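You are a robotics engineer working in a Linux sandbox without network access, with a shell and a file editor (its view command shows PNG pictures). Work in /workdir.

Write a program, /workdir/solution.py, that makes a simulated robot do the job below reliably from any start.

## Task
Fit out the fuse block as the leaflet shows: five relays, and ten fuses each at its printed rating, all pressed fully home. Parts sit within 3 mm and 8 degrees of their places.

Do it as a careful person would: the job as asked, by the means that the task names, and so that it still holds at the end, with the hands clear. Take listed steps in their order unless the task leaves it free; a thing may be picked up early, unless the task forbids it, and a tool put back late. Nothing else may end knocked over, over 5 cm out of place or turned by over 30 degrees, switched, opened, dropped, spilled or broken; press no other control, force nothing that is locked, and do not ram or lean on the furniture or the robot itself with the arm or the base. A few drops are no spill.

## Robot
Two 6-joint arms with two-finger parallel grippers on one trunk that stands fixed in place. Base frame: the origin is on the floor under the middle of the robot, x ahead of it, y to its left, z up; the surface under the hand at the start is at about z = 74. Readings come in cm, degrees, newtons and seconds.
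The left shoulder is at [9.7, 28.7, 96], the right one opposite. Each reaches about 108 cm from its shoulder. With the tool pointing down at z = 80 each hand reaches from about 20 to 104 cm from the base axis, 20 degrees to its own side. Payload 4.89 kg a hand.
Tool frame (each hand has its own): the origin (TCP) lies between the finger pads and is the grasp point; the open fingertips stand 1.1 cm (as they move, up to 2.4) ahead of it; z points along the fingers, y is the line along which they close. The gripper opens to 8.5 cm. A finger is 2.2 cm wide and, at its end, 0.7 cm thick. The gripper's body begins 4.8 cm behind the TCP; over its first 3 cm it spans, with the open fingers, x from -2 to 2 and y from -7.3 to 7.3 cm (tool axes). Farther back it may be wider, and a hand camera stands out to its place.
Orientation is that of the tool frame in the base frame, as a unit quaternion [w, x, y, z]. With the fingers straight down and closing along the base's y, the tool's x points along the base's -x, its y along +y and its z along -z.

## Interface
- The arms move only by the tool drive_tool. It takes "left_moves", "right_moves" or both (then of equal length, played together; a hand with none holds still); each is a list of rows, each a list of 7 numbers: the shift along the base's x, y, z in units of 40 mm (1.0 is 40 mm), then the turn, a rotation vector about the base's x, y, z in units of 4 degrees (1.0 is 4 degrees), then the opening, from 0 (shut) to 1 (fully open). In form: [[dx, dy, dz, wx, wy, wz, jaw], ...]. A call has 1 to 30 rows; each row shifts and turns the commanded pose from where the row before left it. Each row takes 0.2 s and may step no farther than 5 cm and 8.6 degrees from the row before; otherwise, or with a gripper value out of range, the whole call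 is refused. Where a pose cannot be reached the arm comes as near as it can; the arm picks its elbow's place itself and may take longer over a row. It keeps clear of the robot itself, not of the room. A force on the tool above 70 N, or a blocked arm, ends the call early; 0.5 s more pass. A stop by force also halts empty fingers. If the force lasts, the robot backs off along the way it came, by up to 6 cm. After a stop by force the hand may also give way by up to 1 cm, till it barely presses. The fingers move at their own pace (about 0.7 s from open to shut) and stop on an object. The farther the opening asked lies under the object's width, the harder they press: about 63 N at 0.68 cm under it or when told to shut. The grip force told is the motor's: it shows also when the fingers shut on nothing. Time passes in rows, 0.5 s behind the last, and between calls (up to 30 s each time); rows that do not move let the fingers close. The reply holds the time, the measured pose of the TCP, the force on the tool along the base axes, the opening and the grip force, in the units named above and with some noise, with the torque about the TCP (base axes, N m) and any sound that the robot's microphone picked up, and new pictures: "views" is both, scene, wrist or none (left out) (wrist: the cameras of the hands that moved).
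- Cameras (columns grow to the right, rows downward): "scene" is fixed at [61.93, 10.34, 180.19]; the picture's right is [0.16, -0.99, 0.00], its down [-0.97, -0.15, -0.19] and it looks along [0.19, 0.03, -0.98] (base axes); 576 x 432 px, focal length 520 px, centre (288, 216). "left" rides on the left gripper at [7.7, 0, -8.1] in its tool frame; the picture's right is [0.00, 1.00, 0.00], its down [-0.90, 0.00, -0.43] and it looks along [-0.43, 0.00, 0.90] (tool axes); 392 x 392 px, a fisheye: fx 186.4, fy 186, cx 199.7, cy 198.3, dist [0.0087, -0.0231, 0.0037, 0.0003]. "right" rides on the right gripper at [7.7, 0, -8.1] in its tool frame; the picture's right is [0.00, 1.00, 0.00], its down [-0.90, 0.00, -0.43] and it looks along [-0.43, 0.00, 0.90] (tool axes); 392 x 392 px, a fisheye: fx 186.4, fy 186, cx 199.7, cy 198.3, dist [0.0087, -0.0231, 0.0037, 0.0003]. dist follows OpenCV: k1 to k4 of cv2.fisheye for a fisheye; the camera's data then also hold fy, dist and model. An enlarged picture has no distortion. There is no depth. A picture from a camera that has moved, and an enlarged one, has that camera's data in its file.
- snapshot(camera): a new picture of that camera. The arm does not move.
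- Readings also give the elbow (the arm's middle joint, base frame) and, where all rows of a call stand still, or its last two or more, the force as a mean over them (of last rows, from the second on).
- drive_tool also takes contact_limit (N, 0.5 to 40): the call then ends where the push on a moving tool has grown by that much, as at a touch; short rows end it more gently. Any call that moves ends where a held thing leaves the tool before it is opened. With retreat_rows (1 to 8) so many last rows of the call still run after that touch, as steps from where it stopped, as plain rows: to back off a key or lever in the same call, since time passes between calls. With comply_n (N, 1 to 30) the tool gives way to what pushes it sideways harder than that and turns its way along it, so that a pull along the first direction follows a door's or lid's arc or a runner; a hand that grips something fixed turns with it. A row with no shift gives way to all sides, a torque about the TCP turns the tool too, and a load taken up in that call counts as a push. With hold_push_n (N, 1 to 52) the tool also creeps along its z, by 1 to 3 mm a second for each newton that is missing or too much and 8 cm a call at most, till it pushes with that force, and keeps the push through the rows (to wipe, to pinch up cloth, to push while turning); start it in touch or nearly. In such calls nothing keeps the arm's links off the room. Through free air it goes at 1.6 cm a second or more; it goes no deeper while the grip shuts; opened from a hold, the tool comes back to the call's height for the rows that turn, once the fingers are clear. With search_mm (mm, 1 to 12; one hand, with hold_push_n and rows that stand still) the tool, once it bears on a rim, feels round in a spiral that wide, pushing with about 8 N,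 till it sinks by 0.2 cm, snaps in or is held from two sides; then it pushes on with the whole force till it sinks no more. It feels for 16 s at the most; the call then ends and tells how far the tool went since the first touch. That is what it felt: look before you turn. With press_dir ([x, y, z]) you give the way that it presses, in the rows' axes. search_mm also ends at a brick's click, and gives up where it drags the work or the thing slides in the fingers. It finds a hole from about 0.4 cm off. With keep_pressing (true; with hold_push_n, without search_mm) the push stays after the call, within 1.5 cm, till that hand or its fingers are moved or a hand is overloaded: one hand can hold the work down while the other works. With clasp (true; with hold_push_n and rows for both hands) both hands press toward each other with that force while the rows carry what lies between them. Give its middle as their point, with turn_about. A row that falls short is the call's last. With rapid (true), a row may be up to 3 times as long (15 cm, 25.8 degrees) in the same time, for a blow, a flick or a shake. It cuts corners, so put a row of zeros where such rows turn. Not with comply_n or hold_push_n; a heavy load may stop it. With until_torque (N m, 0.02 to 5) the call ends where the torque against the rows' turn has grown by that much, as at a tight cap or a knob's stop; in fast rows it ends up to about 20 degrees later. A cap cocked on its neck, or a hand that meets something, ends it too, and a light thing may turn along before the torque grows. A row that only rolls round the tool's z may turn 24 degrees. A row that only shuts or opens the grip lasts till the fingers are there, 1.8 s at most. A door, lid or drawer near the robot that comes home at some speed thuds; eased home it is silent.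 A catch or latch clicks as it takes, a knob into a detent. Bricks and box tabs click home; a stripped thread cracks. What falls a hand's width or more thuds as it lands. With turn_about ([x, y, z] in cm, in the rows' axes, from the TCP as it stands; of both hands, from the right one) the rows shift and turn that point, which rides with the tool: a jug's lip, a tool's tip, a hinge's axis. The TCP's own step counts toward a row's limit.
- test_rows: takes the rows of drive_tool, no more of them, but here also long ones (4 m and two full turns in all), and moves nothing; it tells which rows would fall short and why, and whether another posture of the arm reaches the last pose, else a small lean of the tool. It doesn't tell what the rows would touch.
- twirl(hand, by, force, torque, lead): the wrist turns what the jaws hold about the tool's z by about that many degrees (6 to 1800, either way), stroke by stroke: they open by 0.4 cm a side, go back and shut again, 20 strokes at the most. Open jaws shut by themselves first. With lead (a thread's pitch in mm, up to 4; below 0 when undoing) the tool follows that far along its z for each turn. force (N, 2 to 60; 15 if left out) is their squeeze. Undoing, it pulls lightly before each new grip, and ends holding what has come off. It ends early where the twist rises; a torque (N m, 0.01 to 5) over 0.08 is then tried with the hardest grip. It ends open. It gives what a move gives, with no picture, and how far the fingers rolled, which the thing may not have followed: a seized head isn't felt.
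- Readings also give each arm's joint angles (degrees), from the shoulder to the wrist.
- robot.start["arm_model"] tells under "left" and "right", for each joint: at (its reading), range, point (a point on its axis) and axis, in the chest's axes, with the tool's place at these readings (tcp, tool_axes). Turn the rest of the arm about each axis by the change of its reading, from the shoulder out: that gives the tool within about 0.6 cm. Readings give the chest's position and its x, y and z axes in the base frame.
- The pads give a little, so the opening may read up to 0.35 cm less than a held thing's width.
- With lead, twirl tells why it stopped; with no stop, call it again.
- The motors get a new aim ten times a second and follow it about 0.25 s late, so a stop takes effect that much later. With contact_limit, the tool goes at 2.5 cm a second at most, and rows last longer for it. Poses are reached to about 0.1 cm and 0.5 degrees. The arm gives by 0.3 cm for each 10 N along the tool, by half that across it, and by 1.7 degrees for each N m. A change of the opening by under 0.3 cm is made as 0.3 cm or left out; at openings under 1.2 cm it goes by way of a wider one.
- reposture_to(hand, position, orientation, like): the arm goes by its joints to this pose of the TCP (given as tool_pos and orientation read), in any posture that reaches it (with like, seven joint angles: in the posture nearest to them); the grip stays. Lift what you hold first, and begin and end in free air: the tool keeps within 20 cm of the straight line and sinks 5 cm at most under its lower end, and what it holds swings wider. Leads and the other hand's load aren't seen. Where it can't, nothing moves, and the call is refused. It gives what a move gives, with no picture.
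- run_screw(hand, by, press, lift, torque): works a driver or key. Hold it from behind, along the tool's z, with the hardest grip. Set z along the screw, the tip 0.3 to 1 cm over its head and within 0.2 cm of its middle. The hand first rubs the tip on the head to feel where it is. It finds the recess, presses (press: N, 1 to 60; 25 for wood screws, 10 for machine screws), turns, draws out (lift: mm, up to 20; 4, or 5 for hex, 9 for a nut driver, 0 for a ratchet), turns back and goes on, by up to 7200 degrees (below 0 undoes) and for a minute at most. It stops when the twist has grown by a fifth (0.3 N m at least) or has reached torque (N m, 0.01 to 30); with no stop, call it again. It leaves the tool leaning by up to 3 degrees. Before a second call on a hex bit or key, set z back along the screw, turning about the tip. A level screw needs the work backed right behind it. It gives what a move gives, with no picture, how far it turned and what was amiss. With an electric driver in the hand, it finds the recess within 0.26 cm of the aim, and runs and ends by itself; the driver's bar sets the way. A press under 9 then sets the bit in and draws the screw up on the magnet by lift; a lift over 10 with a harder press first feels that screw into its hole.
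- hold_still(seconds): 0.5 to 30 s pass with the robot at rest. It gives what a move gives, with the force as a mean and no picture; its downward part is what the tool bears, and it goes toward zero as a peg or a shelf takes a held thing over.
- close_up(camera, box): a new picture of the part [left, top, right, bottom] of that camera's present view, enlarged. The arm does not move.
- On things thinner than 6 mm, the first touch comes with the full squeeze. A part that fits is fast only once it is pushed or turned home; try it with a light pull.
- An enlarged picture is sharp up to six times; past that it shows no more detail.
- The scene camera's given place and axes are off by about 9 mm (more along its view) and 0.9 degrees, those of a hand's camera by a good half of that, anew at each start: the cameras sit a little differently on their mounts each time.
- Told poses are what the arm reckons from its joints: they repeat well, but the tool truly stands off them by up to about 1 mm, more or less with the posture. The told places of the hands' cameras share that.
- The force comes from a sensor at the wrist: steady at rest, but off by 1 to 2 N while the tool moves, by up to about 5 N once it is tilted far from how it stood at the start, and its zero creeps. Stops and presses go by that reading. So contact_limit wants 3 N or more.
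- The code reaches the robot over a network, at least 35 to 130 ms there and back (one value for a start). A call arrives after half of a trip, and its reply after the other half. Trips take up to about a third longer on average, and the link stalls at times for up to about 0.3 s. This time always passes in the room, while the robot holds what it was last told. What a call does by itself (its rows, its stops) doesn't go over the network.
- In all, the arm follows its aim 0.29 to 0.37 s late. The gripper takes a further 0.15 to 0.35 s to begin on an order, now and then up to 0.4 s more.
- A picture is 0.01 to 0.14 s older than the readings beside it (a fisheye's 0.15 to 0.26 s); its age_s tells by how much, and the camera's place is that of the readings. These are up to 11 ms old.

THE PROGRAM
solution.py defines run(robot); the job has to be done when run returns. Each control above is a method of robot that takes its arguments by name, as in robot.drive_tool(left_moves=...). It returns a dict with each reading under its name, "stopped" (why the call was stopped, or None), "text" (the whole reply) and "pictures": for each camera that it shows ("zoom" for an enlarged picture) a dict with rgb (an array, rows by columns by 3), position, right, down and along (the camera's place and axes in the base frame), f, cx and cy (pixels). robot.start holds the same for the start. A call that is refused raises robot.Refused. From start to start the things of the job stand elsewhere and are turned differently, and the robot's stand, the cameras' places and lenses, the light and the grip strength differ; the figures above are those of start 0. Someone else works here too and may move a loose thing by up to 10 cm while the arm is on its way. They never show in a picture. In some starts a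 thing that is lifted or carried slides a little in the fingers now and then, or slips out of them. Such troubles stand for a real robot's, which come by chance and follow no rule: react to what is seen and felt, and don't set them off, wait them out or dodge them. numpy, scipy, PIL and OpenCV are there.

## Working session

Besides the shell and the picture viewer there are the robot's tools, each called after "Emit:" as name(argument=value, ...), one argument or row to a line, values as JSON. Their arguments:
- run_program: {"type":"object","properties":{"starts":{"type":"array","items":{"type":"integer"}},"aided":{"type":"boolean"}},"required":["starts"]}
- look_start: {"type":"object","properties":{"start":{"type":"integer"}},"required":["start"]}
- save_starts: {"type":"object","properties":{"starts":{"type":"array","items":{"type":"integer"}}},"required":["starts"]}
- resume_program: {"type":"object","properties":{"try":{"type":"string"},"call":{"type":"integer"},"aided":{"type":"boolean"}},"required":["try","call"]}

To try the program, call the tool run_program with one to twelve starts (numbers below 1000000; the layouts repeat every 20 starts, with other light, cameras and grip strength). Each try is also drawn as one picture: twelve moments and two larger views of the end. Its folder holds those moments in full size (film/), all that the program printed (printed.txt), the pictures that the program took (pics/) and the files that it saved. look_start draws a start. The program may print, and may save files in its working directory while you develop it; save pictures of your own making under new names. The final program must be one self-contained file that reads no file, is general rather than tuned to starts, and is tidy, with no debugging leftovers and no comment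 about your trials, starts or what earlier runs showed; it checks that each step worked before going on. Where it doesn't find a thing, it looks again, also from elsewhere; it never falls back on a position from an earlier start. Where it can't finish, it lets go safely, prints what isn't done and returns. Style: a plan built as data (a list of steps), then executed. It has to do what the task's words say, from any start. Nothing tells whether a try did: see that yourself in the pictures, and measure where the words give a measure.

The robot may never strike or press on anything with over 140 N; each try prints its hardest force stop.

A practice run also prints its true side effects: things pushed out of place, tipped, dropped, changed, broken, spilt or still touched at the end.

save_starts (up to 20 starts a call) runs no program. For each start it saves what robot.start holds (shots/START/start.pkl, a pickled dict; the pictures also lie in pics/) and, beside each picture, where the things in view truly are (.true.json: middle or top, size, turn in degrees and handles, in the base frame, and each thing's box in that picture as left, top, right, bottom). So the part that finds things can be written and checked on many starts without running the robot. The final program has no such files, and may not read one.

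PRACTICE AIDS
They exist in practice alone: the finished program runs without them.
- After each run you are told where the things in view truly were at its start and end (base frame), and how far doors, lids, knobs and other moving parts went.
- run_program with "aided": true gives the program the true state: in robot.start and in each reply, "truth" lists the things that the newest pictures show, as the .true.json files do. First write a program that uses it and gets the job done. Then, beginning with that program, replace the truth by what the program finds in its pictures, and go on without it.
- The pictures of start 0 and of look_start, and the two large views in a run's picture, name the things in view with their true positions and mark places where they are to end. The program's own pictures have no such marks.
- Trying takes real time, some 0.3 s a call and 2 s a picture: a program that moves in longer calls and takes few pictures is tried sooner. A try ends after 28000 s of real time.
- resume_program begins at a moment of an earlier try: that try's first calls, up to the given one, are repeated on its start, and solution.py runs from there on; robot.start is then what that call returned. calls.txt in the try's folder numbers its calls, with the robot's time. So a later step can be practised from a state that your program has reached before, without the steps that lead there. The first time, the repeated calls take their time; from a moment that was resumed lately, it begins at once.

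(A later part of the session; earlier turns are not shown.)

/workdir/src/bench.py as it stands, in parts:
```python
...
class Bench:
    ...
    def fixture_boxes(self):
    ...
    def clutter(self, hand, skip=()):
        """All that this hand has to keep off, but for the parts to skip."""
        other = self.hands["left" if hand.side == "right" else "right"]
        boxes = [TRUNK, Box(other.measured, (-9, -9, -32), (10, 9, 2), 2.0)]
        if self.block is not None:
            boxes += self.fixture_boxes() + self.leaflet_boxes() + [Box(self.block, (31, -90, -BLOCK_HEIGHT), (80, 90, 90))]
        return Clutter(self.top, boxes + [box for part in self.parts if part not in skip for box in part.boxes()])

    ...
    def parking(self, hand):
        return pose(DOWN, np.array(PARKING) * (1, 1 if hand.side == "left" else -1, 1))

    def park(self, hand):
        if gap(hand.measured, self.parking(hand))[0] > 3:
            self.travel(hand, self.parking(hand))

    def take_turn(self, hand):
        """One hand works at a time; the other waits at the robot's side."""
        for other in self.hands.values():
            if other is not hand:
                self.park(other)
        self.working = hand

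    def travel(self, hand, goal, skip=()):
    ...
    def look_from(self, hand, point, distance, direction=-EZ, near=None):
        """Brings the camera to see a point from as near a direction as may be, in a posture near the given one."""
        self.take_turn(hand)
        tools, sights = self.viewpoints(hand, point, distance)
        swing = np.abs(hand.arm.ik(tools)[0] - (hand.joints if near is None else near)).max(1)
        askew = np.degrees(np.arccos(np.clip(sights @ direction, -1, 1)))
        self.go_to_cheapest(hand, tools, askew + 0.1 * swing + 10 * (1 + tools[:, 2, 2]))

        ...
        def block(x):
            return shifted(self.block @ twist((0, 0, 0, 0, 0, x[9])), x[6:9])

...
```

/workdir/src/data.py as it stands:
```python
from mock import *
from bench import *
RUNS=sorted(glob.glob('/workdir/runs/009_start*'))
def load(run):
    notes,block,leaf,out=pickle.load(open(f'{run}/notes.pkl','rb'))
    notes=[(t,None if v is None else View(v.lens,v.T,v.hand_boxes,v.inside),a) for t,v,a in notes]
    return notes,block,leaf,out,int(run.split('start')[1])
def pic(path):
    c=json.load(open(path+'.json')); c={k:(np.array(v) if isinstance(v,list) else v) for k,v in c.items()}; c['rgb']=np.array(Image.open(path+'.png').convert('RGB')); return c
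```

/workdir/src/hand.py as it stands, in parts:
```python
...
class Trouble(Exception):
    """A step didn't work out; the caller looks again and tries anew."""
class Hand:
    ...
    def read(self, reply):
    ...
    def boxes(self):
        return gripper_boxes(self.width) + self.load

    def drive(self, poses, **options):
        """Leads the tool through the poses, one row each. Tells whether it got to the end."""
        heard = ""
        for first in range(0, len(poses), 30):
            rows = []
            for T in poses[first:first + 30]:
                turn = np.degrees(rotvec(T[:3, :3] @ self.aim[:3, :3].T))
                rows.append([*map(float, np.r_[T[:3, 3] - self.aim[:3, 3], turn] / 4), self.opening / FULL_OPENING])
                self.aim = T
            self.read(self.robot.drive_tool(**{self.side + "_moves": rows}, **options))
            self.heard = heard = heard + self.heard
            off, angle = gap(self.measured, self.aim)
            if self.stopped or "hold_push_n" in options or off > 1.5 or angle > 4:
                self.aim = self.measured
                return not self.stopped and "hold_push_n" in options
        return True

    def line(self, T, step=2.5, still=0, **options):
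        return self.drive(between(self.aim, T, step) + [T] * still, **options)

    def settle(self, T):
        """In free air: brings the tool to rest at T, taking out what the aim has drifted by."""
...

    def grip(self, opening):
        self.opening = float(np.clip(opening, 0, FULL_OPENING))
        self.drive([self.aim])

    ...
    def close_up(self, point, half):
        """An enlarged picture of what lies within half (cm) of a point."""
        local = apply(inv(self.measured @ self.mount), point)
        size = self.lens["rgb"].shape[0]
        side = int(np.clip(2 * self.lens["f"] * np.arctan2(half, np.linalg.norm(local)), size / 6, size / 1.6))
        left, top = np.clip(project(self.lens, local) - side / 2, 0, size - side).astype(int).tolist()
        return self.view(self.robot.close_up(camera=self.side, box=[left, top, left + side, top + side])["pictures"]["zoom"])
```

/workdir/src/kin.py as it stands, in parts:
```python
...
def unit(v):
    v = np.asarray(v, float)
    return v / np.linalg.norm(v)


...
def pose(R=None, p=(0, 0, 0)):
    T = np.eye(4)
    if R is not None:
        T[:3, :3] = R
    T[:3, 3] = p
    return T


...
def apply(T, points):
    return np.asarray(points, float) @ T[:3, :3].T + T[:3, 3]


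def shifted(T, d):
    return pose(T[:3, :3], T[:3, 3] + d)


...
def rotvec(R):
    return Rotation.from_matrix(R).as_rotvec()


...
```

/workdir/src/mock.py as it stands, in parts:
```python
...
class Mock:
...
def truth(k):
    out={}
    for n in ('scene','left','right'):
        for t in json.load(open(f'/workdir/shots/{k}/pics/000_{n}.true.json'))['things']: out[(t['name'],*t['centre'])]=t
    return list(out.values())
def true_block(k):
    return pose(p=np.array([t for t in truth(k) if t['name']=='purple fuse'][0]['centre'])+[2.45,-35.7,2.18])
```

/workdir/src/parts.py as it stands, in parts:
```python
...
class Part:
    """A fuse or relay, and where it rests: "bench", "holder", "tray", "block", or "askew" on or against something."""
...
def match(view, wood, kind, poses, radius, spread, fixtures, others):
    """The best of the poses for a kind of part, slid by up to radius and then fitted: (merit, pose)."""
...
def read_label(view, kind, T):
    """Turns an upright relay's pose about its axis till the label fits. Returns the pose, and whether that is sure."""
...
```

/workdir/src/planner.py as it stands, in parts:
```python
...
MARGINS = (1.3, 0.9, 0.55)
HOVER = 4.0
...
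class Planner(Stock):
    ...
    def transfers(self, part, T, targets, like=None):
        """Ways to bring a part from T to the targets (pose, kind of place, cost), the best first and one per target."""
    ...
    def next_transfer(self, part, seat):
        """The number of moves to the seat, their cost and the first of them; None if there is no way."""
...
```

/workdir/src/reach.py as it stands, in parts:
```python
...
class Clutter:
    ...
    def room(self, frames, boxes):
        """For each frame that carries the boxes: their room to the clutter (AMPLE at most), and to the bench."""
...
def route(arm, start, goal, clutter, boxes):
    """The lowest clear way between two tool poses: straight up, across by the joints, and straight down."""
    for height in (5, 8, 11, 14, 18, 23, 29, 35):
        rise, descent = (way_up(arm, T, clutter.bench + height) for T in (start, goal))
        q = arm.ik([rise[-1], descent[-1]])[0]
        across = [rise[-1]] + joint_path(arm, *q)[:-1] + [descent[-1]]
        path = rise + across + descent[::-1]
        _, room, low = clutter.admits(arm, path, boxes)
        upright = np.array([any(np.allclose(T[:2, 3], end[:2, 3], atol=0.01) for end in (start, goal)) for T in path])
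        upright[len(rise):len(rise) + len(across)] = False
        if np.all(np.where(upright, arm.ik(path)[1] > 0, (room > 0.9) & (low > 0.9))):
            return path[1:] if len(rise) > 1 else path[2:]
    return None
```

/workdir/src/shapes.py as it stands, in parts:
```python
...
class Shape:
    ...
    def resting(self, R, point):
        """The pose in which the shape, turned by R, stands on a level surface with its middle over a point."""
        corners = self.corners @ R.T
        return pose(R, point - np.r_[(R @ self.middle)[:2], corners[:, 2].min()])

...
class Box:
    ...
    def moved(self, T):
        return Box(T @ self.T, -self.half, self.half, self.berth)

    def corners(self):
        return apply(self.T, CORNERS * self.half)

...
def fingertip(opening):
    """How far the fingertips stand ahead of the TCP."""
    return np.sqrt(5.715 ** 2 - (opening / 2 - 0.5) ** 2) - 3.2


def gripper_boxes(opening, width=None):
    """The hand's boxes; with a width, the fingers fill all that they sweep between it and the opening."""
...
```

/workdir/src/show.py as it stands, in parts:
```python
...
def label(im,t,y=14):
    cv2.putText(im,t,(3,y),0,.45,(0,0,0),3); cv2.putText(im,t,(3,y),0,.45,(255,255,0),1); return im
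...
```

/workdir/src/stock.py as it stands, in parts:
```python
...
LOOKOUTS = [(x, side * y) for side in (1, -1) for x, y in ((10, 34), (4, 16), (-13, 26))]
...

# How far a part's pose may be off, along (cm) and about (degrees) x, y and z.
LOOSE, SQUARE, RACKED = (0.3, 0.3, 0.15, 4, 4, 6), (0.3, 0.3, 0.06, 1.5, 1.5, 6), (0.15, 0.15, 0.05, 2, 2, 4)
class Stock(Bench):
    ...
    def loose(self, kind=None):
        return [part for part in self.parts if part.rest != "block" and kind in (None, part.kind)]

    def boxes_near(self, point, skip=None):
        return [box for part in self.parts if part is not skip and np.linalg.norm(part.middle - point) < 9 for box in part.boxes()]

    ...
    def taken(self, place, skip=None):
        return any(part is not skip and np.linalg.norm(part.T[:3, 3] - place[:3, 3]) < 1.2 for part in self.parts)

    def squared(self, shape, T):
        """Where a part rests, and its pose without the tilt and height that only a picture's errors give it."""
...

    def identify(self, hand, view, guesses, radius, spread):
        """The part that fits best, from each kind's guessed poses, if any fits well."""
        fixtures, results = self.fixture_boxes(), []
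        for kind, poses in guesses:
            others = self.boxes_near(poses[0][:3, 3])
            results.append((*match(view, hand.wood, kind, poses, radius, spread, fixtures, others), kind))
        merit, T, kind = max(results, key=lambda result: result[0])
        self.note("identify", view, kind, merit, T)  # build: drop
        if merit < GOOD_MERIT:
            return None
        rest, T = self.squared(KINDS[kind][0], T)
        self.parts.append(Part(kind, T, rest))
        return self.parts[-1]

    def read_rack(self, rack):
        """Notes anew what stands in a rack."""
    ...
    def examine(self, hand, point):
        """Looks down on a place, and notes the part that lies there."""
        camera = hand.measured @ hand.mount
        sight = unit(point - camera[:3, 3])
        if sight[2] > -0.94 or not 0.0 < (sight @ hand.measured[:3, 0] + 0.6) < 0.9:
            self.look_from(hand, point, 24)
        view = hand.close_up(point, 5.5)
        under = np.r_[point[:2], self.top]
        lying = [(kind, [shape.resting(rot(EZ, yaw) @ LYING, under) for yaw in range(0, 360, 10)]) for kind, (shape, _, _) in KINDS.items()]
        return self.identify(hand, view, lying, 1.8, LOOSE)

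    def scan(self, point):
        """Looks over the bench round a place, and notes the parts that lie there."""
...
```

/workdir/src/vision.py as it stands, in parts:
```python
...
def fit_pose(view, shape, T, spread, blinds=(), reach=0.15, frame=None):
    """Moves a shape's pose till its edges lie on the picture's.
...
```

View /workdir/v/a.png

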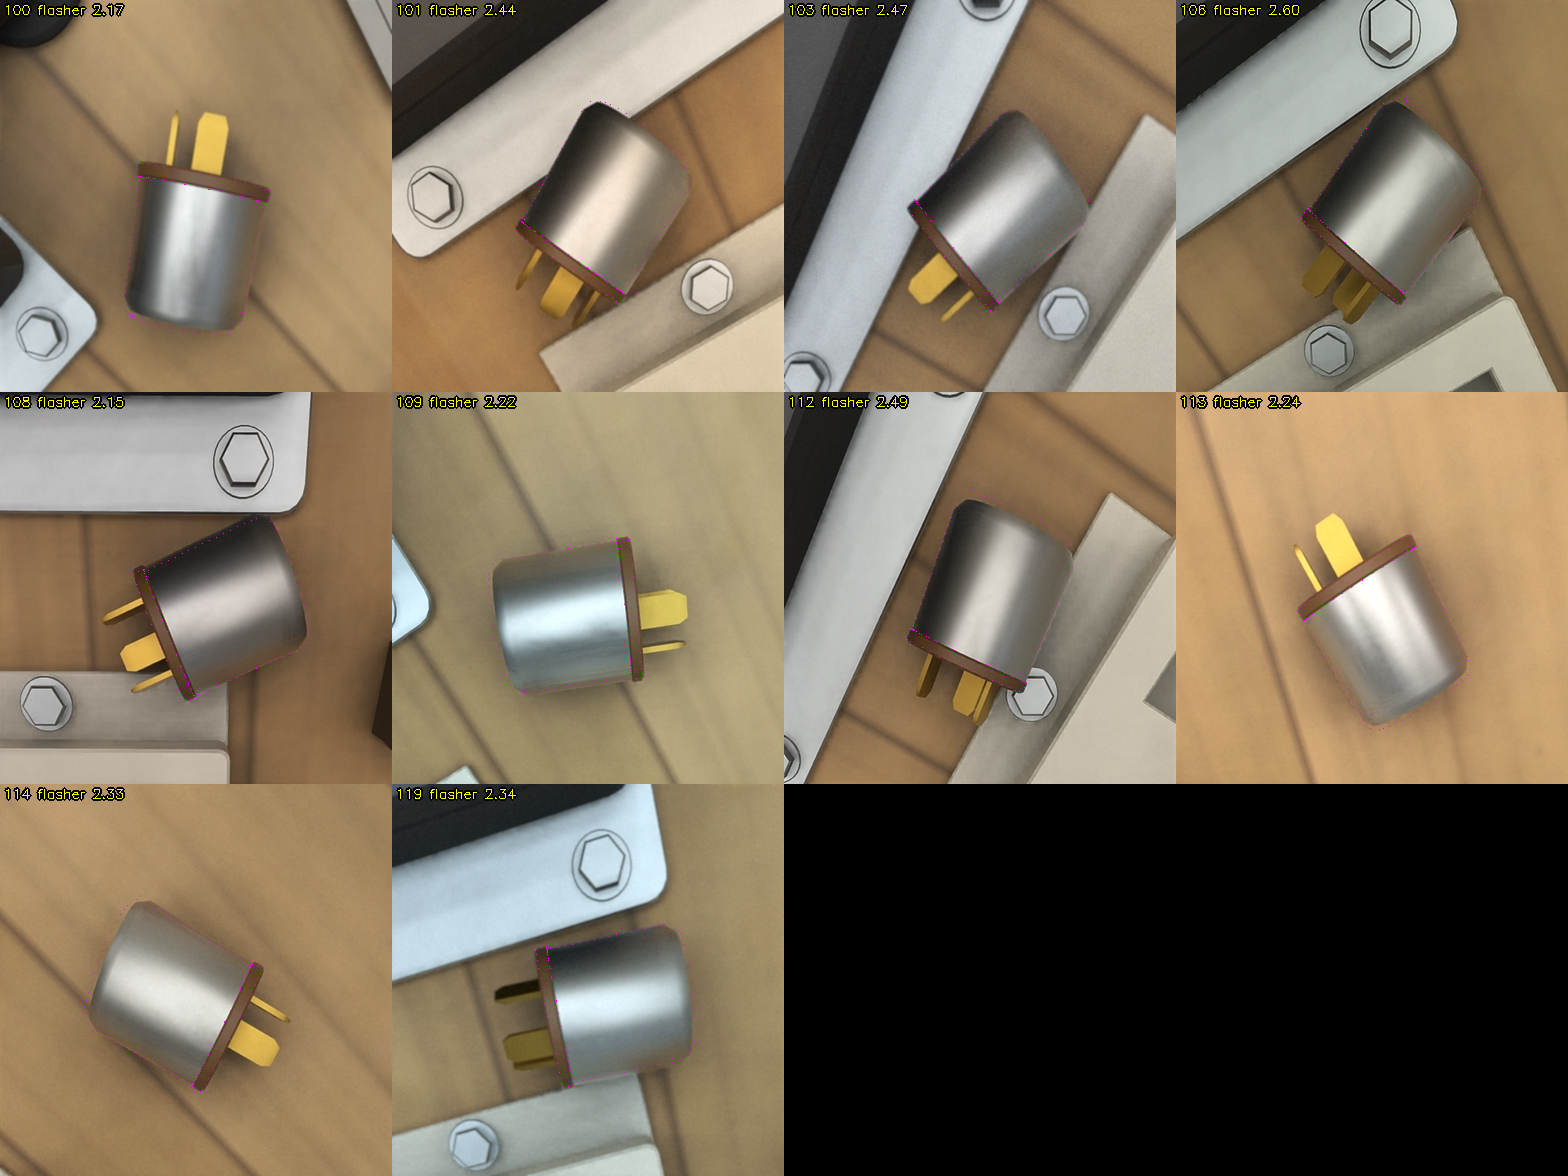

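```bash
cd /workdir; python - <<'E'
s=open('src/stock.py').read()
s=s.replace('''        camera = hand.measured @ hand.mount
        sight = unit(point - camera[:3, 3])
        if sight[2] > -0.94 or not 0.0 < (sight @ hand.measured[:3, 0] + 0.6) < 0.9:
            self.look_from(hand, point, 24)
        view = hand.close_up(point, 5.5)
        under = np.r_[point[:2], self.top]
        lying = [(kind, [shape.resting(rot(EZ, yaw) @ LYING, under) for yaw in range(0, 360, 10)]) for kind, (shape, _, _) in KINDS.items()]
''','''        self.look_from(hand, point, 20)
        view = hand.close_up(point, 5.2)
        under = np.r_[point[:2], self.top]
        lying = [(kind, [KINDS[kind][0].resting(rot(EZ, yaw) @ LYING, under) for yaw in range(0, 360, 10)]) for kind in KINDS if kind != "spare fuse"]
''')
open('src/stock.py','w').write(s)
E
cat > src/world.py <<'E'
"""offline worlds from the truth files (development only)"""
from data import *
NAMES={'green fuse':'30 A fuse','red fuse':'50 A fuse','yellow fuse':'20 A fuse','blue fuse':'60 A fuse','orange fuse':'40 A fuse','purple fuse':'spare fuse','brown fuse':'spare fuse','round flasher relay':'flasher'}
LEAF={0:(17.8,3,-9),1:(12.5,-9.3,-8.6),3:(16.8,-13.3,11),5:(20.5,3.2,4),6:(16.4,-3,6),8:(15.2,-8.3,-2.7),9:(20.1,8.1,2.7),12:(15.4,-14,17),13:(18.8,3.2,-2.2),14:(17,-10.4,5.7),16:(16.4,-2.2,11.4),19:(16.9,-5.2,1.6)}
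def populate(b,k,rng=None):
    b.block=true_block(k); x,y,yaw=LEAF.get(k,(18,-3,0)); b.leaflet=pose(rot(EZ,yaw),(x,y,-BLOCK_HEIGHT)); b.parts=[]; seen=[]
    for t in truth(k):
        kind=NAMES.get(t['name'],t['name']); p=np.array(t['centre'])
        if kind not in KINDS or any(np.linalg.norm(p-s)<.5 for s in seen): continue
        seen.append(p); shape=KINDS[kind][0]
        if t['tilt']<20: T=pose(np.eye(3) if shape is FUSE else rot(EZ,90*np.random.randint(4)),np.r_[p[:2],75.75])
        else:
            az=t['yaw']+180 if shape is not CAN else t['yaw']
            if rng is not None: az=rng.uniform(0,360)
            R=rot(EZ,az+90)@LYING; T=pose(R,p-R@shape.middle)
        rest,T=b.squared(shape,T); b.parts.append(Part(kind,T,rest))
E
cat > t2.py <<'E'
import sys; sys.path.insert(0,'src')
from world import *
from planner import *
class S(Planner):
    def note(s,tag,view,*a): s.last=a
STEPS=[list(zip(["black relay","blue relay","flasher","grey relay","black relay"],RELAY_SEATS))]
F=list(zip([f'{a} A fuse' for a in (30,50,20,60,40,20,30,40,60,50)],FUSE_SEATS)); STEPS+=[F[:5],F[5:]]
lean=lambda T:round(np.degrees(np.arccos(min(1,-T[2,2]))))
for k in map(int,sys.argv[1:]):
    b=S(Mock(k)); populate(b,k); t0=time.time(); out=[]
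    for h in b.hands.values(): h.measured=h.aim=b.parking(h)
    for step in STEPS:
        todo=list(step); 
        while todo:
            for kind,(x,y) in todo:
                seat=b.block@pose(p=(x,y,0))
                opts=[(o,p) for p in sorted(b.loose(kind),key=lambda p:not p.upright)[:2] for o in [b.next_transfer(p,seat)] if o]
                if opts: break
            else: out.append(f'STUCK {[(kd,[(p.rest,(p.middle-b.block[:3,3]).round().tolist()) for p in b.loose(kd)]) for kd,_ in todo]}'); break
            (m,c,tr),p=min(opts,key=lambda o:o[0][0]*10+o[0][1]); s=f'{kind[:5]}:'
            while 1:
                s+=f' {tr.hand.side[0]}{lean(tr.tool)}>{lean(tr.target@tr.grip)}{tr.rest[:2]}'; p.T,p.rest=tr.target,tr.rest; b.working=tr.hand
                if tr.rest=='block': break
                o=b.next_transfer(p,seat)
                if not o or len(s)>70: s+=' LOST'; break
                tr=o[2]
            if m>1 or c>9: out.append(s+f' ({c:.0f})')
            todo.remove((kind,(x,y)))
    print(k,b.block[:2,3].round(),len(b.parts),f'{time.time()-t0:.0f}s',' | '.join(out),flush=True)
E
timeout 550 python t2.py 0 1 13
```

```text
0 [86.  5.] 16 15s black: r35>35bl (21) | blue : r25>25bl (11) | flash: r55>35tr r15>15bl (22) | grey : l35>55be l15>15bl (19) | black: r45>45be r10>10bl (17) | 30 A : l60>30ho l0>0bl (18) | 20 A : l50>40ho l0>0bl (19) | 30 A : l15>15be l60>30ho l0>0bl (27) | 40 A : l5>5be l60>30ho l5>5bl (30) | 60 A : l60>30ho l10>10bl (19)
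1 [71.  0.] 16 21s blue : r40>50be r0>0bl (15) | flash: r5>5be r50>40tr r0>0bl (20) | grey : r40>50be r0>0bl (13) | black: r45>45be r0>0bl (12) | 20 A : l55>35ho l0>0bl (18) | 40 A : l60>30ho l0>0bl (18) | 20 A : l45>45ho l0>0bl (22) | 40 A : l45>45ho l0>0bl (20) | 60 A : l60>30ho l0>0bl (18)
13 [ 86. -10.] 16 22s flash: r15>15be r50>40tr r5>5bl (24) | grey : r35>55be r0>0bl (18) | black: r15>15be r45>45be r0>0bl (18) | 60 A : l0>0be l45>45ho l10>10bl (28) | 40 A : l30>30be l50>40ho l15>15bl (34) | 30 A : l50>40ho l20>20bl (24) | 40 A : l40>40be l45>45ho l20>20bl (43) | 60 A : l10>10be l45>45ho l35>35bl (42) | 50 A : l25>25be l45>45ho l35>35bl (46) | STUCK [('20 A fuse', [('askew', [2.0, 16.0, -4.0])])]
```

```bash
cd /workdir; python - <<'E'
s=open('src/hand.py').read()
s=s.replace('''    def drive(self, poses, **options):
        """Leads the tool through the poses, one row each. Tells whether it got to the end."""''','''    def drive(self, poses, slack=1.5, **options):
        """Leads the tool through the poses, one row each. Tells whether it got to within slack (cm) of the end."""''')
s=s.replace('''            if self.stopped or "hold_push_n" in options or off > 1.5 or angle > 4:
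                self.aim = self.measured
                return not self.stopped and "hold_push_n" in options
''','''            if self.stopped or off > slack or angle > 3 * slack:
                self.aim = self.measured
                return False
''')
s=s.replace('''        return gripper_boxes(self.width) + self.load
''','''        return gripper_boxes(max(self.width, self.opening), self.width) + self.load
''')
s=s.replace('''    def grip(self, opening):''','''    def rise(self, height):
        return self.line(shifted(self.aim, height * EZ), step=1.5, still=1)

    def grip(self, opening):''')
open('src/hand.py','w').write(s)
s=open('src/reach.py').read()
s=s.replace("(room > 0.9) & (low > 0.9))):","(room > 0.9) & (low > 3.0))):")
s=s.replace("for height in (5, 8, 11, 14, 18, 23, 29, 35):","for height in (6, 8.5, 11, 13.5, 16, 19, 23, 29, 35):")
open('src/reach.py','w').write(s)
s=open('src/stock.py').read()
s=s.replace('''        lying = [(kind, [KINDS[kind][0].resting(rot(EZ, yaw) @ LYING, under) for yaw in range(0, 360, 10)]) for kind in KINDS if kind != "spare fuse"]
        return self.identify(hand, view, lying, 1.8, LOOSE)
''','''        guesses = [(kind, [shape.resting(rot(EZ, yaw) @ R, under) for yaw in yaws])
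                   for kind, (shape, _, _) in KINDS.items() if kind != "spare fuse" for R, yaws in ATTITUDES[shape]]
        return self.identify(hand, view, guesses, 1.8, LOOSE)
''')
s=s.replace('''# How far a part's pose may be off''','''# The ways in which each shape can rest, and the turns to try.
ATTITUDES = {FUSE: [(LYING, range(0, 360, 10))],
             CUBE: [(LYING, range(0, 360, 10)), (np.eye(3), range(0, 90, 10)), (DOWN, range(0, 90, 10))],
             CAN: [(LYING, range(0, 360, 10)), (np.eye(3), (0,)), (DOWN, (0,))]}

# How far a part's pose may be off''')
open('src/stock.py','w').write(s)
E
cat > src/moves.py <<'E'
from planner import *  # build: drop

# ---------------------------------------------------------------- taking parts up and setting them down

FAIR_MERIT = 1.45
MOST_PUSH = 56.0

# Where to try next (cm, in the part's frame) when its pins meet a rim.
FEELERS = [(0, 0), (0, 0), (0, 0.17), (0, -0.17), (0.2, 0), (-0.2, 0), (0, 0.33), (0, -0.33)]


class Mover(Planner):
    """Carries out transfers, and checks each move by sight and touch."""

    def relook(self, hand, part):
        """From close above a part: sets its pose right, with a relay's turn from its label."""
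        view = hand.close_up(part.middle, 3.6)
        spread = {"askew": LOOSE, "bench": SQUARE}.get(part.rest, RACKED)
        merit, T = match(view, hand.wood, part.kind, [part.T], 0.4, spread, self.fixture_boxes(), self.boxes_near(part.middle, part))
        self.note("relook", view, part.kind, merit, T, part.T)  # build: drop
        if merit < FAIR_MERIT:
            raise Trouble(f"the {part.kind} is no longer where it was")
        part.rest, part.T = self.squared(part.shape, T)
        if part.upright and part.kind in LABELS:
            part.T, sure = read_label(view, part.kind, part.T)
            if not sure:
                raise Trouble(f"the {part.kind}'s label can't be read")

    def approach(self, part, seat, transfer):
        """Brings a hand over the part, till what it sees there agrees with the transfer; returns the transfer."""
        for _ in range(4):
            hand, before, over = transfer.hand, part.T, shifted(transfer.tool, HOVER * EZ)
            self.take_turn(hand)
            hand.opening = transfer.opening
            self.travel(hand, over)
            hand.settle(over)
            self.relook(hand, part)
            off, angle = gap(before, part.T)
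            again = self.transfers(part, part.T, [(transfer.target, transfer.rest, 0)], transfer) if off < 0.8 and angle < 12 else []
            way = again[0] if again else self.next_transfer(part, seat)
            if way is None:
                raise Trouble(f"there is no way to grip the {part.kind}")
            last, transfer = transfer, way[-1]
            off, angle = gap(last.tool, transfer.tool)
            if transfer.hand is hand and off < 1.5 and angle < 14:
                return transfer
        raise Trouble(f"the {part.kind} looks different each time")

    def take(self, part, transfer):
        """Grips and lifts the part; returns its pose in the tool's frame."""
        hand, near = transfer.hand, shifted(transfer.tool, 0.6 * EZ)
        if abs(hand.width - transfer.opening) > 0.2:
            hand.grip(transfer.opening)
        hand.settle(shifted(transfer.tool, HOVER * EZ))
        if not hand.line(near, step=0.4, contact_limit=5):
            raise Trouble(f"the fingers met something over the {part.kind}")
        hand.line(transfer.tool, step=0.15, still=1, contact_limit=5)
        if gap(hand.measured, transfer.tool)[0] > 0.3:
            raise Trouble(f"the fingers met something beside the {part.kind}")
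        held = inv(hand.measured) @ transfer.tool @ inv(transfer.grip)
        hand.grip(0)
        self.note("grip", None, transfer.width, hand.width, hand.force)  # build: drop
        if not -0.4 < hand.width - transfer.width < 0.25:
            raise Trouble(f"the fingers didn't close on the {part.kind}")
        held = shifted(held, -apply(held, part.shape.middle)[1] * EY)
        self.parts.remove(part)
        hand.load = part.shape.boxes(held)
        hand.rise(HOVER)
        self.check_grip(hand, part)
        return held

    def check_grip(self, hand, part):
        if hand.width < 0.4:
            hand.load = []
            raise Trouble(f"the {part.kind} slipped out of the fingers")

    def locate_load(self, hand, part, held):
        """The held part's pose in the tool's frame, as the hand's camera sees it."""
        self.check_grip(hand, part)
        T, pads = hand.measured @ held, hand.measured @ pose(p=(0, 0, fingertip(hand.width) - 0.5))
        view = hand.close_up(apply(T, part.shape.middle), 3.2)
        seen, agreement = fit_pose(view, part.shape, T, (0.15, 0.06, 0.15, 1, 5, 1), reach=0.25, frame=pads)
        self.note("load", view, part.kind, agreement, held, inv(hand.measured) @ seen, seen)  # build: drop
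        if agreement > 0.45:
            held = inv(hand.measured) @ seen
            hand.load = part.shape.boxes(held)
        return held

    def locate_seat(self, hand, seat):
        """The seat's pose as the hand's camera sees it from here, which takes out the arm's own error."""
        eye = (hand.measured @ hand.mount)[:3, 3]
        view = hand.close_up(seat[:3, 3] + 1.5 * unit((eye - seat[:3, 3]) * (1, 1, 0)), 6.5)
        blinds = [box.moved(hand.measured) for box in hand.load] + [box for part in self.parts for box in part.boxes()]
        block, agreement = fit_pose(view, self.block_shape, self.block, (0.12, 0.12, 0.1, 0.2, 0.2, 0.3), blinds, 0.15, seat)
        seen = block @ inv(self.block) @ seat
        self.note("seat", view, agreement, seen[:3, 3] - seat[:3, 3], block)  # build: drop
        return pose(seat[:3, :3], seen[:3, 3]) if agreement > 0.5 and gap(seen, seat)[0] < 0.35 else seat

    def set_in(self, part, transfer, held):
        """Carries the part to its target and lowers it, till it rests there or its pins are in their slots."""
        hand, target, seating = transfer.hand, transfer.target, transfer.rest == "block"
        depth = 0.0 if transfer.rest == "bench" else -part.shape.corners[:, 2].min()
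        self.travel(hand, shifted(target, (depth + 1.0) * EZ) @ inv(held))
        for feeler in FEELERS:
            hand.settle(shifted(target, (depth + 1.0) * EZ) @ inv(held))
            held = self.locate_load(hand, part, held)
            place = (self.locate_seat(hand, transfer.target) if seating else target) @ pose(p=(*feeler, 0))
            tool = place @ inv(held)
            hand.settle(shifted(tool, (depth + 0.4) * EZ))
            hand.line(shifted(tool, -0.3 * EZ), step=0.15, still=1, contact_limit=11 if seating else 3.5)
            self.check_grip(hand, part)
            height = hand.measured[2, 3] - tool[2, 3]
            self.note("lower", None, transfer.rest, feeler, height, hand.force, hand.heard)  # build: drop
            if height < max(0.45, depth - 0.35):
                return tool, held
            hand.rise(1.0)
        raise Trouble(f"the {part.kind} doesn't go into its place")

    def press(self, hand, floor):
        """Pushes straight down, harder step by step, till the part snaps in or the tool bears firmly at the floor (z)."""
        while "snap" not in hand.heard and hand.force[2] < MOST_PUSH and hand.aim[2, 3] > floor - 4:
            if hand.measured[2, 3] < floor + 0.12 and hand.force[2] > 30:
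                break
            if not hand.line(shifted(hand.aim, -0.4 * EZ), step=0.2, slack=5):
                break
            self.note("press", None, hand.measured[2, 3] - floor, hand.force, hand.heard)  # build: drop
        snapped = "snap" in hand.heard
        hand.line(shifted(hand.aim, hand.measured[:3, 3] - hand.aim[:3, 3]), step=0.8, slack=5)
        return snapped

    def release(self, hand):
        """Opens as far as there is room, and lifts the hand clear."""
        clutter, hand.load = self.clutter(hand), []
        roomy = [margin for margin in MARGINS if clutter.room(hand.measured[None], gripper_boxes(hand.width + margin, hand.width))[0][0] > 0.15]
        hand.grip(hand.width + max(roomy, default=MARGINS[-1]))
        hand.rise(HOVER)

    def carry_out(self, part, seat, transfer):
        transfer = self.approach(part, seat, transfer)
        hand, origin = transfer.hand, transfer._replace(target=part.T, rest=part.rest)
        self.note("transfer", None, part.kind, part.rest, transfer)  # build: drop
        held = self.take(part, transfer)
        tool, held = self.set_in(part, transfer, held)
        if transfer.rest == "block":
            self.press(hand, tool[2, 3])
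        part.rest, part.T = transfer.rest, transfer.target
        self.release(hand)
        self.parts.append(part)
E
cat > src/job.py <<'E'
from moves import *  # build: drop

# ---------------------------------------------------------------- the job

RELAY_ROW = ("black relay", "blue relay", "flasher", "grey relay", "black relay")
FUSE_ROW = tuple(f"{amperes} A fuse" for amperes in (30, 50, 20, 60, 40, 20, 30, 40, 60, 50))


class Job(Mover):
    def seat_pose(self, seat):
        return self.block @ pose(p=(*seat, 0))

    def survey(self):
        for rack in ("holder", "tray"):
            self.read_rack(rack)
            for x, y in LOOKOUTS:
                if (y > 0) == (rack == "holder"):
                    self.scan(apply(self.block, (x, y, 0)))
        self.note("survey", None)  # build: drop

    def choose(self, places):
        """The part to move next, its seat and the transfer; parts that stand ready come first."""
        def stage(part):
            return 2 if part.rest == "askew" else 0 if part.upright else 1

        for level, (kind, seat) in itertools.product(range(3), places):
            parts = [part for part in self.loose(kind) if stage(part) == level]
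            ways = [(self.next_transfer(part, self.seat_pose(seat)), part) for part in parts]
            ways = [(way, part) for way, part in ways if way is not None]
            if ways:
                way, part = min(ways, key=lambda entry: entry[0][:2])
                return part, self.seat_pose(seat), way[-1]
        return None

    def fill(self, places):
        for _ in range(8 * len(places)):
            empty = [(kind, seat) for kind, seat in places if not self.taken(self.seat_pose(seat))]
            if not empty:
                return
            choice = self.choose(empty)
            if choice is None:
                raise Trouble("no way")
            self.carry_out(*choice)

    def withdraw(self):
        for hand in self.hands.values():
            self.park(hand)


def build_plan():
    relays, fuses = list(zip(RELAY_ROW, RELAY_SEATS)), list(zip(FUSE_ROW, FUSE_SEATS))
    return [("find_block",), ("find_leaflet", "right"), ("calibrate", "right"), ("calibrate", "left"), ("survey",),
            ("fill", relays), ("fill", fuses[:5]), ("fill", fuses[5:]), ("withdraw",)]
E
cat > src/trial.py <<'E'
"""development wrapper: logs notes, keeps pictures and state"""
import os, traceback
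from job import *
from show import *
import job
lean=lambda T:round(np.degrees(np.arccos(min(1,-T[2,2]))))
r1=lambda v,n=1:np.round(np.asarray(v,float),n).tolist()
class Counted:
    def __init__(s,robot): s.robot=robot; s.start=robot.start; s.Refused=robot.Refused; s.n=0; s.last=robot.start; s.truth=None
    def __getattr__(s,name):
        f=getattr(s.robot,name)
        def g(**kw):
            r=f(**kw); s.n+=1
            if 'clock' in r: s.last=r
            if r.get('truth'): s.truth=r['truth']
            if r.get('stopped') and 'contact_limit' not in kw: s.log(f'   STOPPED {r["stopped"][:140]}')
            if r.get('heard') and 'snap' not in str(r['heard']): s.log(f'   HEARD {r["heard"]}')
            return r
        return g
    def log(s,t):
        with open('log.txt','a') as f: f.write(f'{s.n:4d} {t}\n')
class Dev(Job):
    def note(s,tag,view,*a):
        log=s.robot.log; n=s.robot.n; im=None
        if view is not None and tag!='calib':
            v=copy.copy(view); v.rgb=v.smooth=None; s.notes.append((n,tag,v,a,s.robot.truth,[(p.kind,p.T,p.rest) for p in s.parts],s.working.side if s.working else None,s.working.measured if s.working else None))
        if tag=='identify' and a[1]>1.2: log(f'identify {a[0]} {a[1]:.2f} {r1(apply(inv(s.block),apply(a[2],KINDS[a[0]][0].middle)))}')
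        if tag=='relook': log(f' relook {a[0]} {a[1]:.2f} d={r1(a[2][:3,3]-a[3][:3,3],2)} {gap(a[2],a[3])[1]:.1f}')
        if tag=='transfer': t=a[2]; log(f'TRANSFER {a[0]} {a[1]}>{t.rest} {t.hand.side} w{t.width} o{t.opening:.2f} lean {lean(t.tool)}>{lean(t.target@t.grip)} at {r1(apply(inv(s.block),t.target[:3,3]))}')
        if tag=='grip': log(f' grip {a[0]} {a[1]} F{r1(a[2])}')
        if tag=='load':
            m=KINDS[a[0]][0].middle; log(f' load {a[1]:.2f} d={r1(apply(a[3],m)-apply(a[2],m),2)} r={r1(np.degrees(rotvec(a[3][:3,:3]@a[2][:3,:3].T)))}')
        if tag=='seat': log(f' seat {a[0]:.2f} d={r1(a[1],2)}')
        if tag=='lower': log(f' lower {a[0]} {a[1]} h={a[2]:.2f} F{r1(a[3])} {a[4]}')
        if tag=='press': log(f'  press h={a[0]:.2f} F{r1(a[1])} {a[2]}')
        if tag=='leaflet': log(f'leaflet {a[1]:.2f}')
        if tag=='calib' and a[0]<.72: log(f'calib poor {a[0]:.2f}')
        if tag=='trouble': log(f'TROUBLE {a[0]}')
        if tag=='info': log(' '.join(map(str,a)))
        if tag=='survey': log('SURVEY '+str(sorted((p.kind,p.rest) for p in s.parts))); s.dump('survey.pkl')
        if tag in('transfer',): s.dump(f'state_{n}.pkl')
    def dump(s,name):
        pickle.dump(dict(block=s.block,leaflet=s.leaflet,parts=[(p.kind,p.T,p.rest) for p in s.parts],edges=s.block_shape.edges,
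            hands={k:(h.correction,h.wood,h.told_mount,h.aim,h.opening) for k,h in s.hands.items()}),open(name,'wb'))
def trial(robot,steps=None):
    rb=Counted(robot); j=Dev(rb); j.notes=[]; t0=time.time()
    try:
        for name,*args in build_plan()[:steps]: getattr(j,name)(*args)
        print('finished')
    except Exception as e:
        rb.log(traceback.format_exc()[-900:]); print('FAILED',repr(e)[:200])
    finally:
        print(rb.n,'calls',round(time.time()-t0),'s real',sum(p.rest=='block' for p in j.parts),'seated'); j.dump('end.pkl'); pickle.dump(j.notes,open('notes.pkl','wb'))
E
cat > solution.py <<'E'
import sys; sys.path.insert(0,'/workdir/src')
from trial import trial
def run(robot): trial(robot)
E
cd src && python -c "import trial"
```

```text
(no output)
```

Emit:
run_program(
  starts=[101,100],
  aided=true,
)

```text
start 101: the program ran to its end; ended at 503 s after 351 calls; force stops 0; side effects: fp relay4 is still touched; picture: runs/010_start101/film.png
truly, at the start (base frame, cm): green fuse middle [74.0, 30.5, 76.2], turned -90.0 degrees; red fuse middle [69.0, 30.5, 76.2], turned -90.0 degrees; yellow fuse middle [87.8, 22.7, 74.4], turned 3.0 degrees; blue fuse middle [53.5, 24.4, 74.4], turned 42.0 degrees; orange fuse middle [78.9, 43.9, 74.4], turned 20.0 degrees; yellow fuse middle [57.1, 30.2, 74.4], turned 77.0 degrees; green fuse middle [69.0, 27.9, 76.2], turned -90.0 degrees; orange fuse middle [88.1, 28.0, 74.4], turned -66.0 degrees; blue fuse middle [74.0, 27.9, 76.2], turned -90.0 degrees; red fuse middle [74.0, 33.1, 76.2], turned -90.0 degrees; black relay middle [74.0, -29.2, 76.5], turned -90.0 degrees; blue relay middle [74.3, -44.4, 75.4], turned -22.0 degrees; round flasher relay middle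 [69.6, -18.1, 75.5], turned 116.0 degrees; grey relay middle [59.6, -25.1, 75.4], turned -123.0 degrees; black relay middle [50.0, -23.3, 75.4], turned 107.0 degrees; purple fuse middle [69.0, 35.7, 76.2], turned -90.0 degrees
truly, at the end (base frame, cm): green fuse middle [74.0, 30.5, 76.2], turned -90.0 degrees; red fuse middle [69.0, 30.5, 76.2], turned -90.0 degrees; yellow fuse middle [87.8, 22.7, 74.4], turned 3.0 degrees; blue fuse middle [53.5, 24.4, 74.4], turned 42.0 degrees; orange fuse middle [78.9, 43.9, 74.4], turned 20.0 degrees; yellow fuse middle [57.1, 30.2, 74.4], turned 77.0 degrees; green fuse middle [69.0, 27.9, 76.2], turned -90.0 degrees; orange fuse middle [88.1, 28.0, 74.4], turned -66.0 degrees; blue fuse middle [74.0, 27.9, 76.2], turned -90.0 degrees; red fuse middle [74.0, 33.1, 76.2], turned -90.0 degrees; black relay middle [74.9, 10.4, 79.2], turned -90.0 degrees; blue relay middle [74.9, 5.2, 79.2], turned -90.0 degrees; round flasher relay middle [69.6, -18.1, 75.5], turned 116.0 degrees; grey relay middle [74.9, -5.2, 79.2], turned -90.0 degrees; black relay middle [74.8, -10.7, 81.2], turned -90.0 degrees; leaflet middle [93.8, -11.0, 87.3], turned -98.0 degrees
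FAILED Trouble("the black relay doesn't go into its place")
351 calls 410 s real 3 seated

start 100: the program ran to its end; ended at 404 s after 266 calls; force stops 0; side effects: fp relay2 is still touched; picture: runs/010_start100/film.png
truly, at the start (base frame, cm): green fuse middle [101.3, 37.6, 74.4], turned -3.0 degrees; red fuse middle [84.0, 35.5, 76.2], turned -90.0 degrees; yellow fuse middle [96.8, 24.1, 74.4], turned -67.0 degrees; blue fuse middle [72.3, 29.4, 74.4], turned -61.0 degrees; orange fuse middle [89.0, 40.7, 76.2], turned -90.0 degrees; yellow fuse middle [84.0, 38.1, 76.2], turned -90.0 degrees; green fuse middle [77.4, 37.7, 74.4], turned -79.0 degrees; orange fuse middle [86.3, 21.5, 74.7], turned 90.0 degrees; blue fuse middle [89.0, 32.9, 76.2], turned -90.0 degrees; red fuse middle [89.0, 38.1, 76.2], turned -90.0 degrees; black relay middle [96.1, -20.4, 75.4], turned 59.0 degrees; blue relay middle [84.0, -29.2, 76.5], turned -90.0 degrees; round flasher relay middle [96.3, -11.6, 75.5], turned -145.0 degrees; grey relay middle [73.7, -1.4, 75.4], turned -145.0 degrees; black relay middle [84.0, -24.2, 76.5], turned -90.0 degrees; purple fuse middle [84.0, 40.7, 76.2], turned -90.0 degrees
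truly, at the end (base frame, cm): green fuse middle [101.3, 37.6, 74.4], turned -3.0 degrees; red fuse middle [84.0, 35.5, 76.2], turned -90.0 degrees; yellow fuse middle [96.8, 24.1, 74.4], turned -67.0 degrees; blue fuse middle [72.3, 29.4, 74.4], turned -61.0 degrees; orange fuse middle [89.0, 40.7, 76.2], turned -90.0 degrees; yellow fuse middle [84.0, 38.1, 76.2], turned -90.0 degrees; green fuse middle [77.4, 37.7, 74.4], turned -79.0 degrees; orange fuse middle [86.3, 21.5, 74.7], turned 90.0 degrees; blue fuse middle [89.0, 32.9, 76.2], turned -90.0 degrees; red fuse middle [89.0, 38.1, 76.2], turned -90.0 degrees; black relay middle [96.1, -20.4, 75.4], turned 59.0 degrees; blue relay middle [89.9, 10.2, 79.2], turned -90.0 degrees; round flasher relay middle [89.8, 4.6, 81.5], turned -91.0 degrees; grey relay middle [73.7, -1.4, 75.4], turned -145.0 degrees; black relay middle [89.9, 15.4, 79.2], turned -90.0 degrees; leaflet middle [114.3, 6.1, 87.3], turned -99.0 degrees
FAILED Trouble("the flasher doesn't go into its place")
266 calls 326 s real 2 seated
```

```bash
cd /workdir; cut -c1-150 runs/010_start101/log.txt | grep -v "identify" | head -120
```

```text
   5 leaflet 0.79
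 101 SURVEY [('20 A fuse', 'bench'), ('20 A fuse', 'bench'), ('30 A fuse', 'holder'), ('30 A fuse', 'holder'), ('40 A fuse', 'bench'), ('40 A fuse', '
 105  relook black relay 2.82 d=[-0.06, 0.0, 0.15] 0.2
 105 TRANSFER black relay tray>block right w2.8 o4.10 lean 0>0 at [3.4, 10.4, 0.0]
 109  grip 2.8 2.79 F[-0.1, 0.0, 0.5]
 115  load 0.73 d=[0.04, 0.04, -0.16] r=[-0.0, 0.1, 0.2]
 116  seat 0.97 d=[0.13, 0.06, 0.15]
 119  lower block (0, 0) h=0.80 F[0.1, -0.6, 0.9] 
 123  load 0.72 d=[0.0, 0.0, -0.0] r=[0.1, 0.1, -0.1]
 124  seat 0.52 d=[0.03, 0.07, 0.17]
 128  lower block (0, 0) h=0.68 F[0.6, -0.9, -0.1] 
 129   press h=0.68 F[2.7, -0.2, 4.8] 
 130   press h=0.68 F[0.9, -1.1, 11.5] 
 131   press h=0.58 F[-0.9, -1.4, 16.3] 
 132   press h=0.52 F[-2.4, -2.6, 22.1] 
 133   press h=0.30 F[-3.1, -3.2, 26.3] 
 134   press h=0.01 F[-3.9, -3.7, 28.3] snap
 142  relook blue relay 3.14 d=[0.03, -0.03, 0.1] 0.2
 142 TRANSFER blue relay bench>bench right w2.8 o4.10 lean 40>50 at [-19.0, -35.0, -3.3]
 148  grip 2.8 2.79 F[0.2, -0.5, -1.0]
 154  load 0.57 d=[-0.01, 0.02, -0.12] r=[-0.1, -4.3, 0.2]
 157  lower bench (0, 0) h=0.18 F[0.7, -0.4, -0.8] 
 164  relook blue relay 3.14 d=[0.04, 0.11, 0.07] 0.2
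 164 TRANSFER blue relay bench>block right w2.8 o4.10 lean 0>0 at [3.4, 5.2, 0.0]
 170  grip 2.8 2.79 F[-0.5, -0.1, -0.8]
 173  load 0.90 d=[0.01, -0.0, -0.13] r=[-0.4, 0.3, 0.1]
 174  seat 0.97 d=[0.09, 0.03, 0.16]
 178  lower block (0, 0) h=0.72 F[0.0, -0.4, -0.5] 
 179   press h=0.73 F[-1.6, -1.8, 7.0] 
 180   press h=0.72 F[-2.7, -2.0, 12.4] 
 181   press h=0.56 F[-3.5, -3.4, 18.1] 
 182   press h=0.52 F[-5.1, -4.3, 24.6] 
 183   press h=0.46 F[-6.4, -5.3, 29.7] 
 184   press h=-0.01 F[-7.8, -5.6, 29.4] snap
 192  relook grey relay 3.17 d=[-0.02, 0.02, 0.1] 0.3
 192 TRANSFER grey relay bench>bench right w2.8 o4.10 lean 40>50 at [-14.0, -35.0, -3.3]
 198  grip 2.8 2.79 F[0.3, -1.0, 0.5]
 204  load 0.90 d=[0.06, -0.02, -0.11] r=[0.5, -1.5, -0.5]
 206  lower bench (0, 0) h=0.17 F[0.9, -0.5, -2.1] 
 213  relook grey relay 2.68 d=[-0.02, 0.05, 0.15] 0.1
 218  relook grey relay 2.61 d=[0.04, 0.03, 0.11] 0.1
 218 TRANSFER grey relay bench>block right w2.8 o4.10 lean 0>0 at [3.4, -5.2, 0.0]
 224  grip 2.8 2.79 F[-0.3, -1.0, 0.0]
 230  load 0.77 d=[-0.02, 0.03, -0.13] r=[0.8, 0.1, 0.2]
 231  seat 0.96 d=[0.12, 0.05, 0.16]
 235  lower block (0, 0) h=0.60 F[0.3, -0.4, -1.2] 
 236   press h=0.60 F[-1.7, -1.4, 5.1] 
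 237   press h=0.59 F[-3.6, -2.5, 12.8] 
 238   press h=0.54 F[-5.3, -3.8, 19.2] 
 239   press h=0.33 F[-6.3, -3.9, 21.8] 
 240   press h=0.03 F[-6.1, -3.7, 24.7] snap
 248  relook black relay 3.48 d=[0.0, -0.02, 0.05] 0.2
 248 TRANSFER black relay bench>bench right w2.8 o4.10 lean 45>45 at [-24.0, -21.0, -3.3]
 254  grip 2.8 2.79 F[0.0, -0.8, -0.6]
 257  load 0.69 d=[-0.03, 0.03, -0.05] r=[-0.1, -0.4, 0.0]
 261  lower bench (0, 0) h=0.13 F[-0.5, 0.5, -1.7] 
 266  relook black relay 3.19 d=[-0.01, 0.08, 0.09] 0.5
 266 TRANSFER black relay bench>block right w2.8 o4.10 lean 0>0 at [3.4, -10.4, 0.0]
 272  grip 2.8 2.79 F[0.1, -0.5, 0.0]
 278  load 0.57 d=[-0.04, 0.05, -0.15] r=[0.1, -0.0, 0.0]
 279  seat 0.25 d=[0.01, -0.06, 0.04]
 283  lower block (0, 0) h=0.80 F[0.0, 0.0, 0.4] 
 288  load 0.58 d=[0.04, -0.03, 0.02] r=[-0.1, -0.2, -0.1]
 289  seat 0.25 d=[0.04, -0.07, 0.04]
 293  lower block (0, 0) h=0.78 F[0.0, 0.1, 0.0] 
 298  load 0.57 d=[-0.02, 0.03, -0.02] r=[0.0, 0.2, -0.0]
 299  seat 0.25 d=[0.02, -0.06, 0.05]
 302  lower block (0, 0.17) h=0.81 F[0.6, -3.5, 0.0] 
 307  load 0.58 d=[0.02, 0.0, 0.0] r=[0.1, -0.2, -0.0]
 308  seat 0.25 d=[0.02, -0.06, 0.03]
 312  lower block (0, -0.17) h=1.32 F[-0.2, -0.9, -0.2] 
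 317  load 0.58 d=[-0.01, -0.02, -0.01] r=[-0.1, 0.1, -0.0]
 318  seat 0.27 d=[0.02, -0.05, 0.03]
 322  lower block (0.2, 0) h=1.07 F[-0.1, -0.8, 0.3] 
 327  load 0.56 d=[0.0, 0.01, 0.04] r=[0.1, 0.1, 0.0]
 328  seat 0.25 d=[0.01, -0.06, 0.04]
 332  lower block (-0.2, 0) h=1.28 F[0.3, -1.1, -0.7] 
 337  load 0.56 d=[-0.02, -0.0, -0.01] r=[-0.1, -0.1, -0.0]
 338  seat 0.27 d=[0.02, -0.06, 0.04]
 342  lower block (0, 0.33) h=1.31 F[-0.2, -1.4, 0.1] 
 347  load 0.58 d=[0.02, -0.01, 0.01] r=[0.2, 0.1, 0.0]
 348  seat 0.25 d=[-0.0, -0.06, 0.01]
 350  lower block (0, -0.33) h=1.29 F[-0.5, -1.5, 0.6] 
 351 Traceback (most recent call last):
  File "/workdir/src/trial.py", line 48, in trial
    for name,*args in build_plan()[:steps]: getattr(j,name)(*args)
                                            ~~~~~~~~~~~~~~~^^^^^^^
  File "/workdir/src/job.py", line 43, in fill
    self.carry_out(*choice)
    ~~~~~~~~~~~~~~^^^^^^^^^
  File "/workdir/src/moves.py", line 143, in carry_out
    tool, held = self.set_in(part, transfer, held)
                 ~~~~~~~~~~~^^^^^^^^^^^^^^^^^^^^^^
  File "/workdir/src/moves.py", line 117, in set_in
    raise Trouble(f"the {part.kind} doesn't go into its place")
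hand.Trouble: the black relay doesn't go into its place
```

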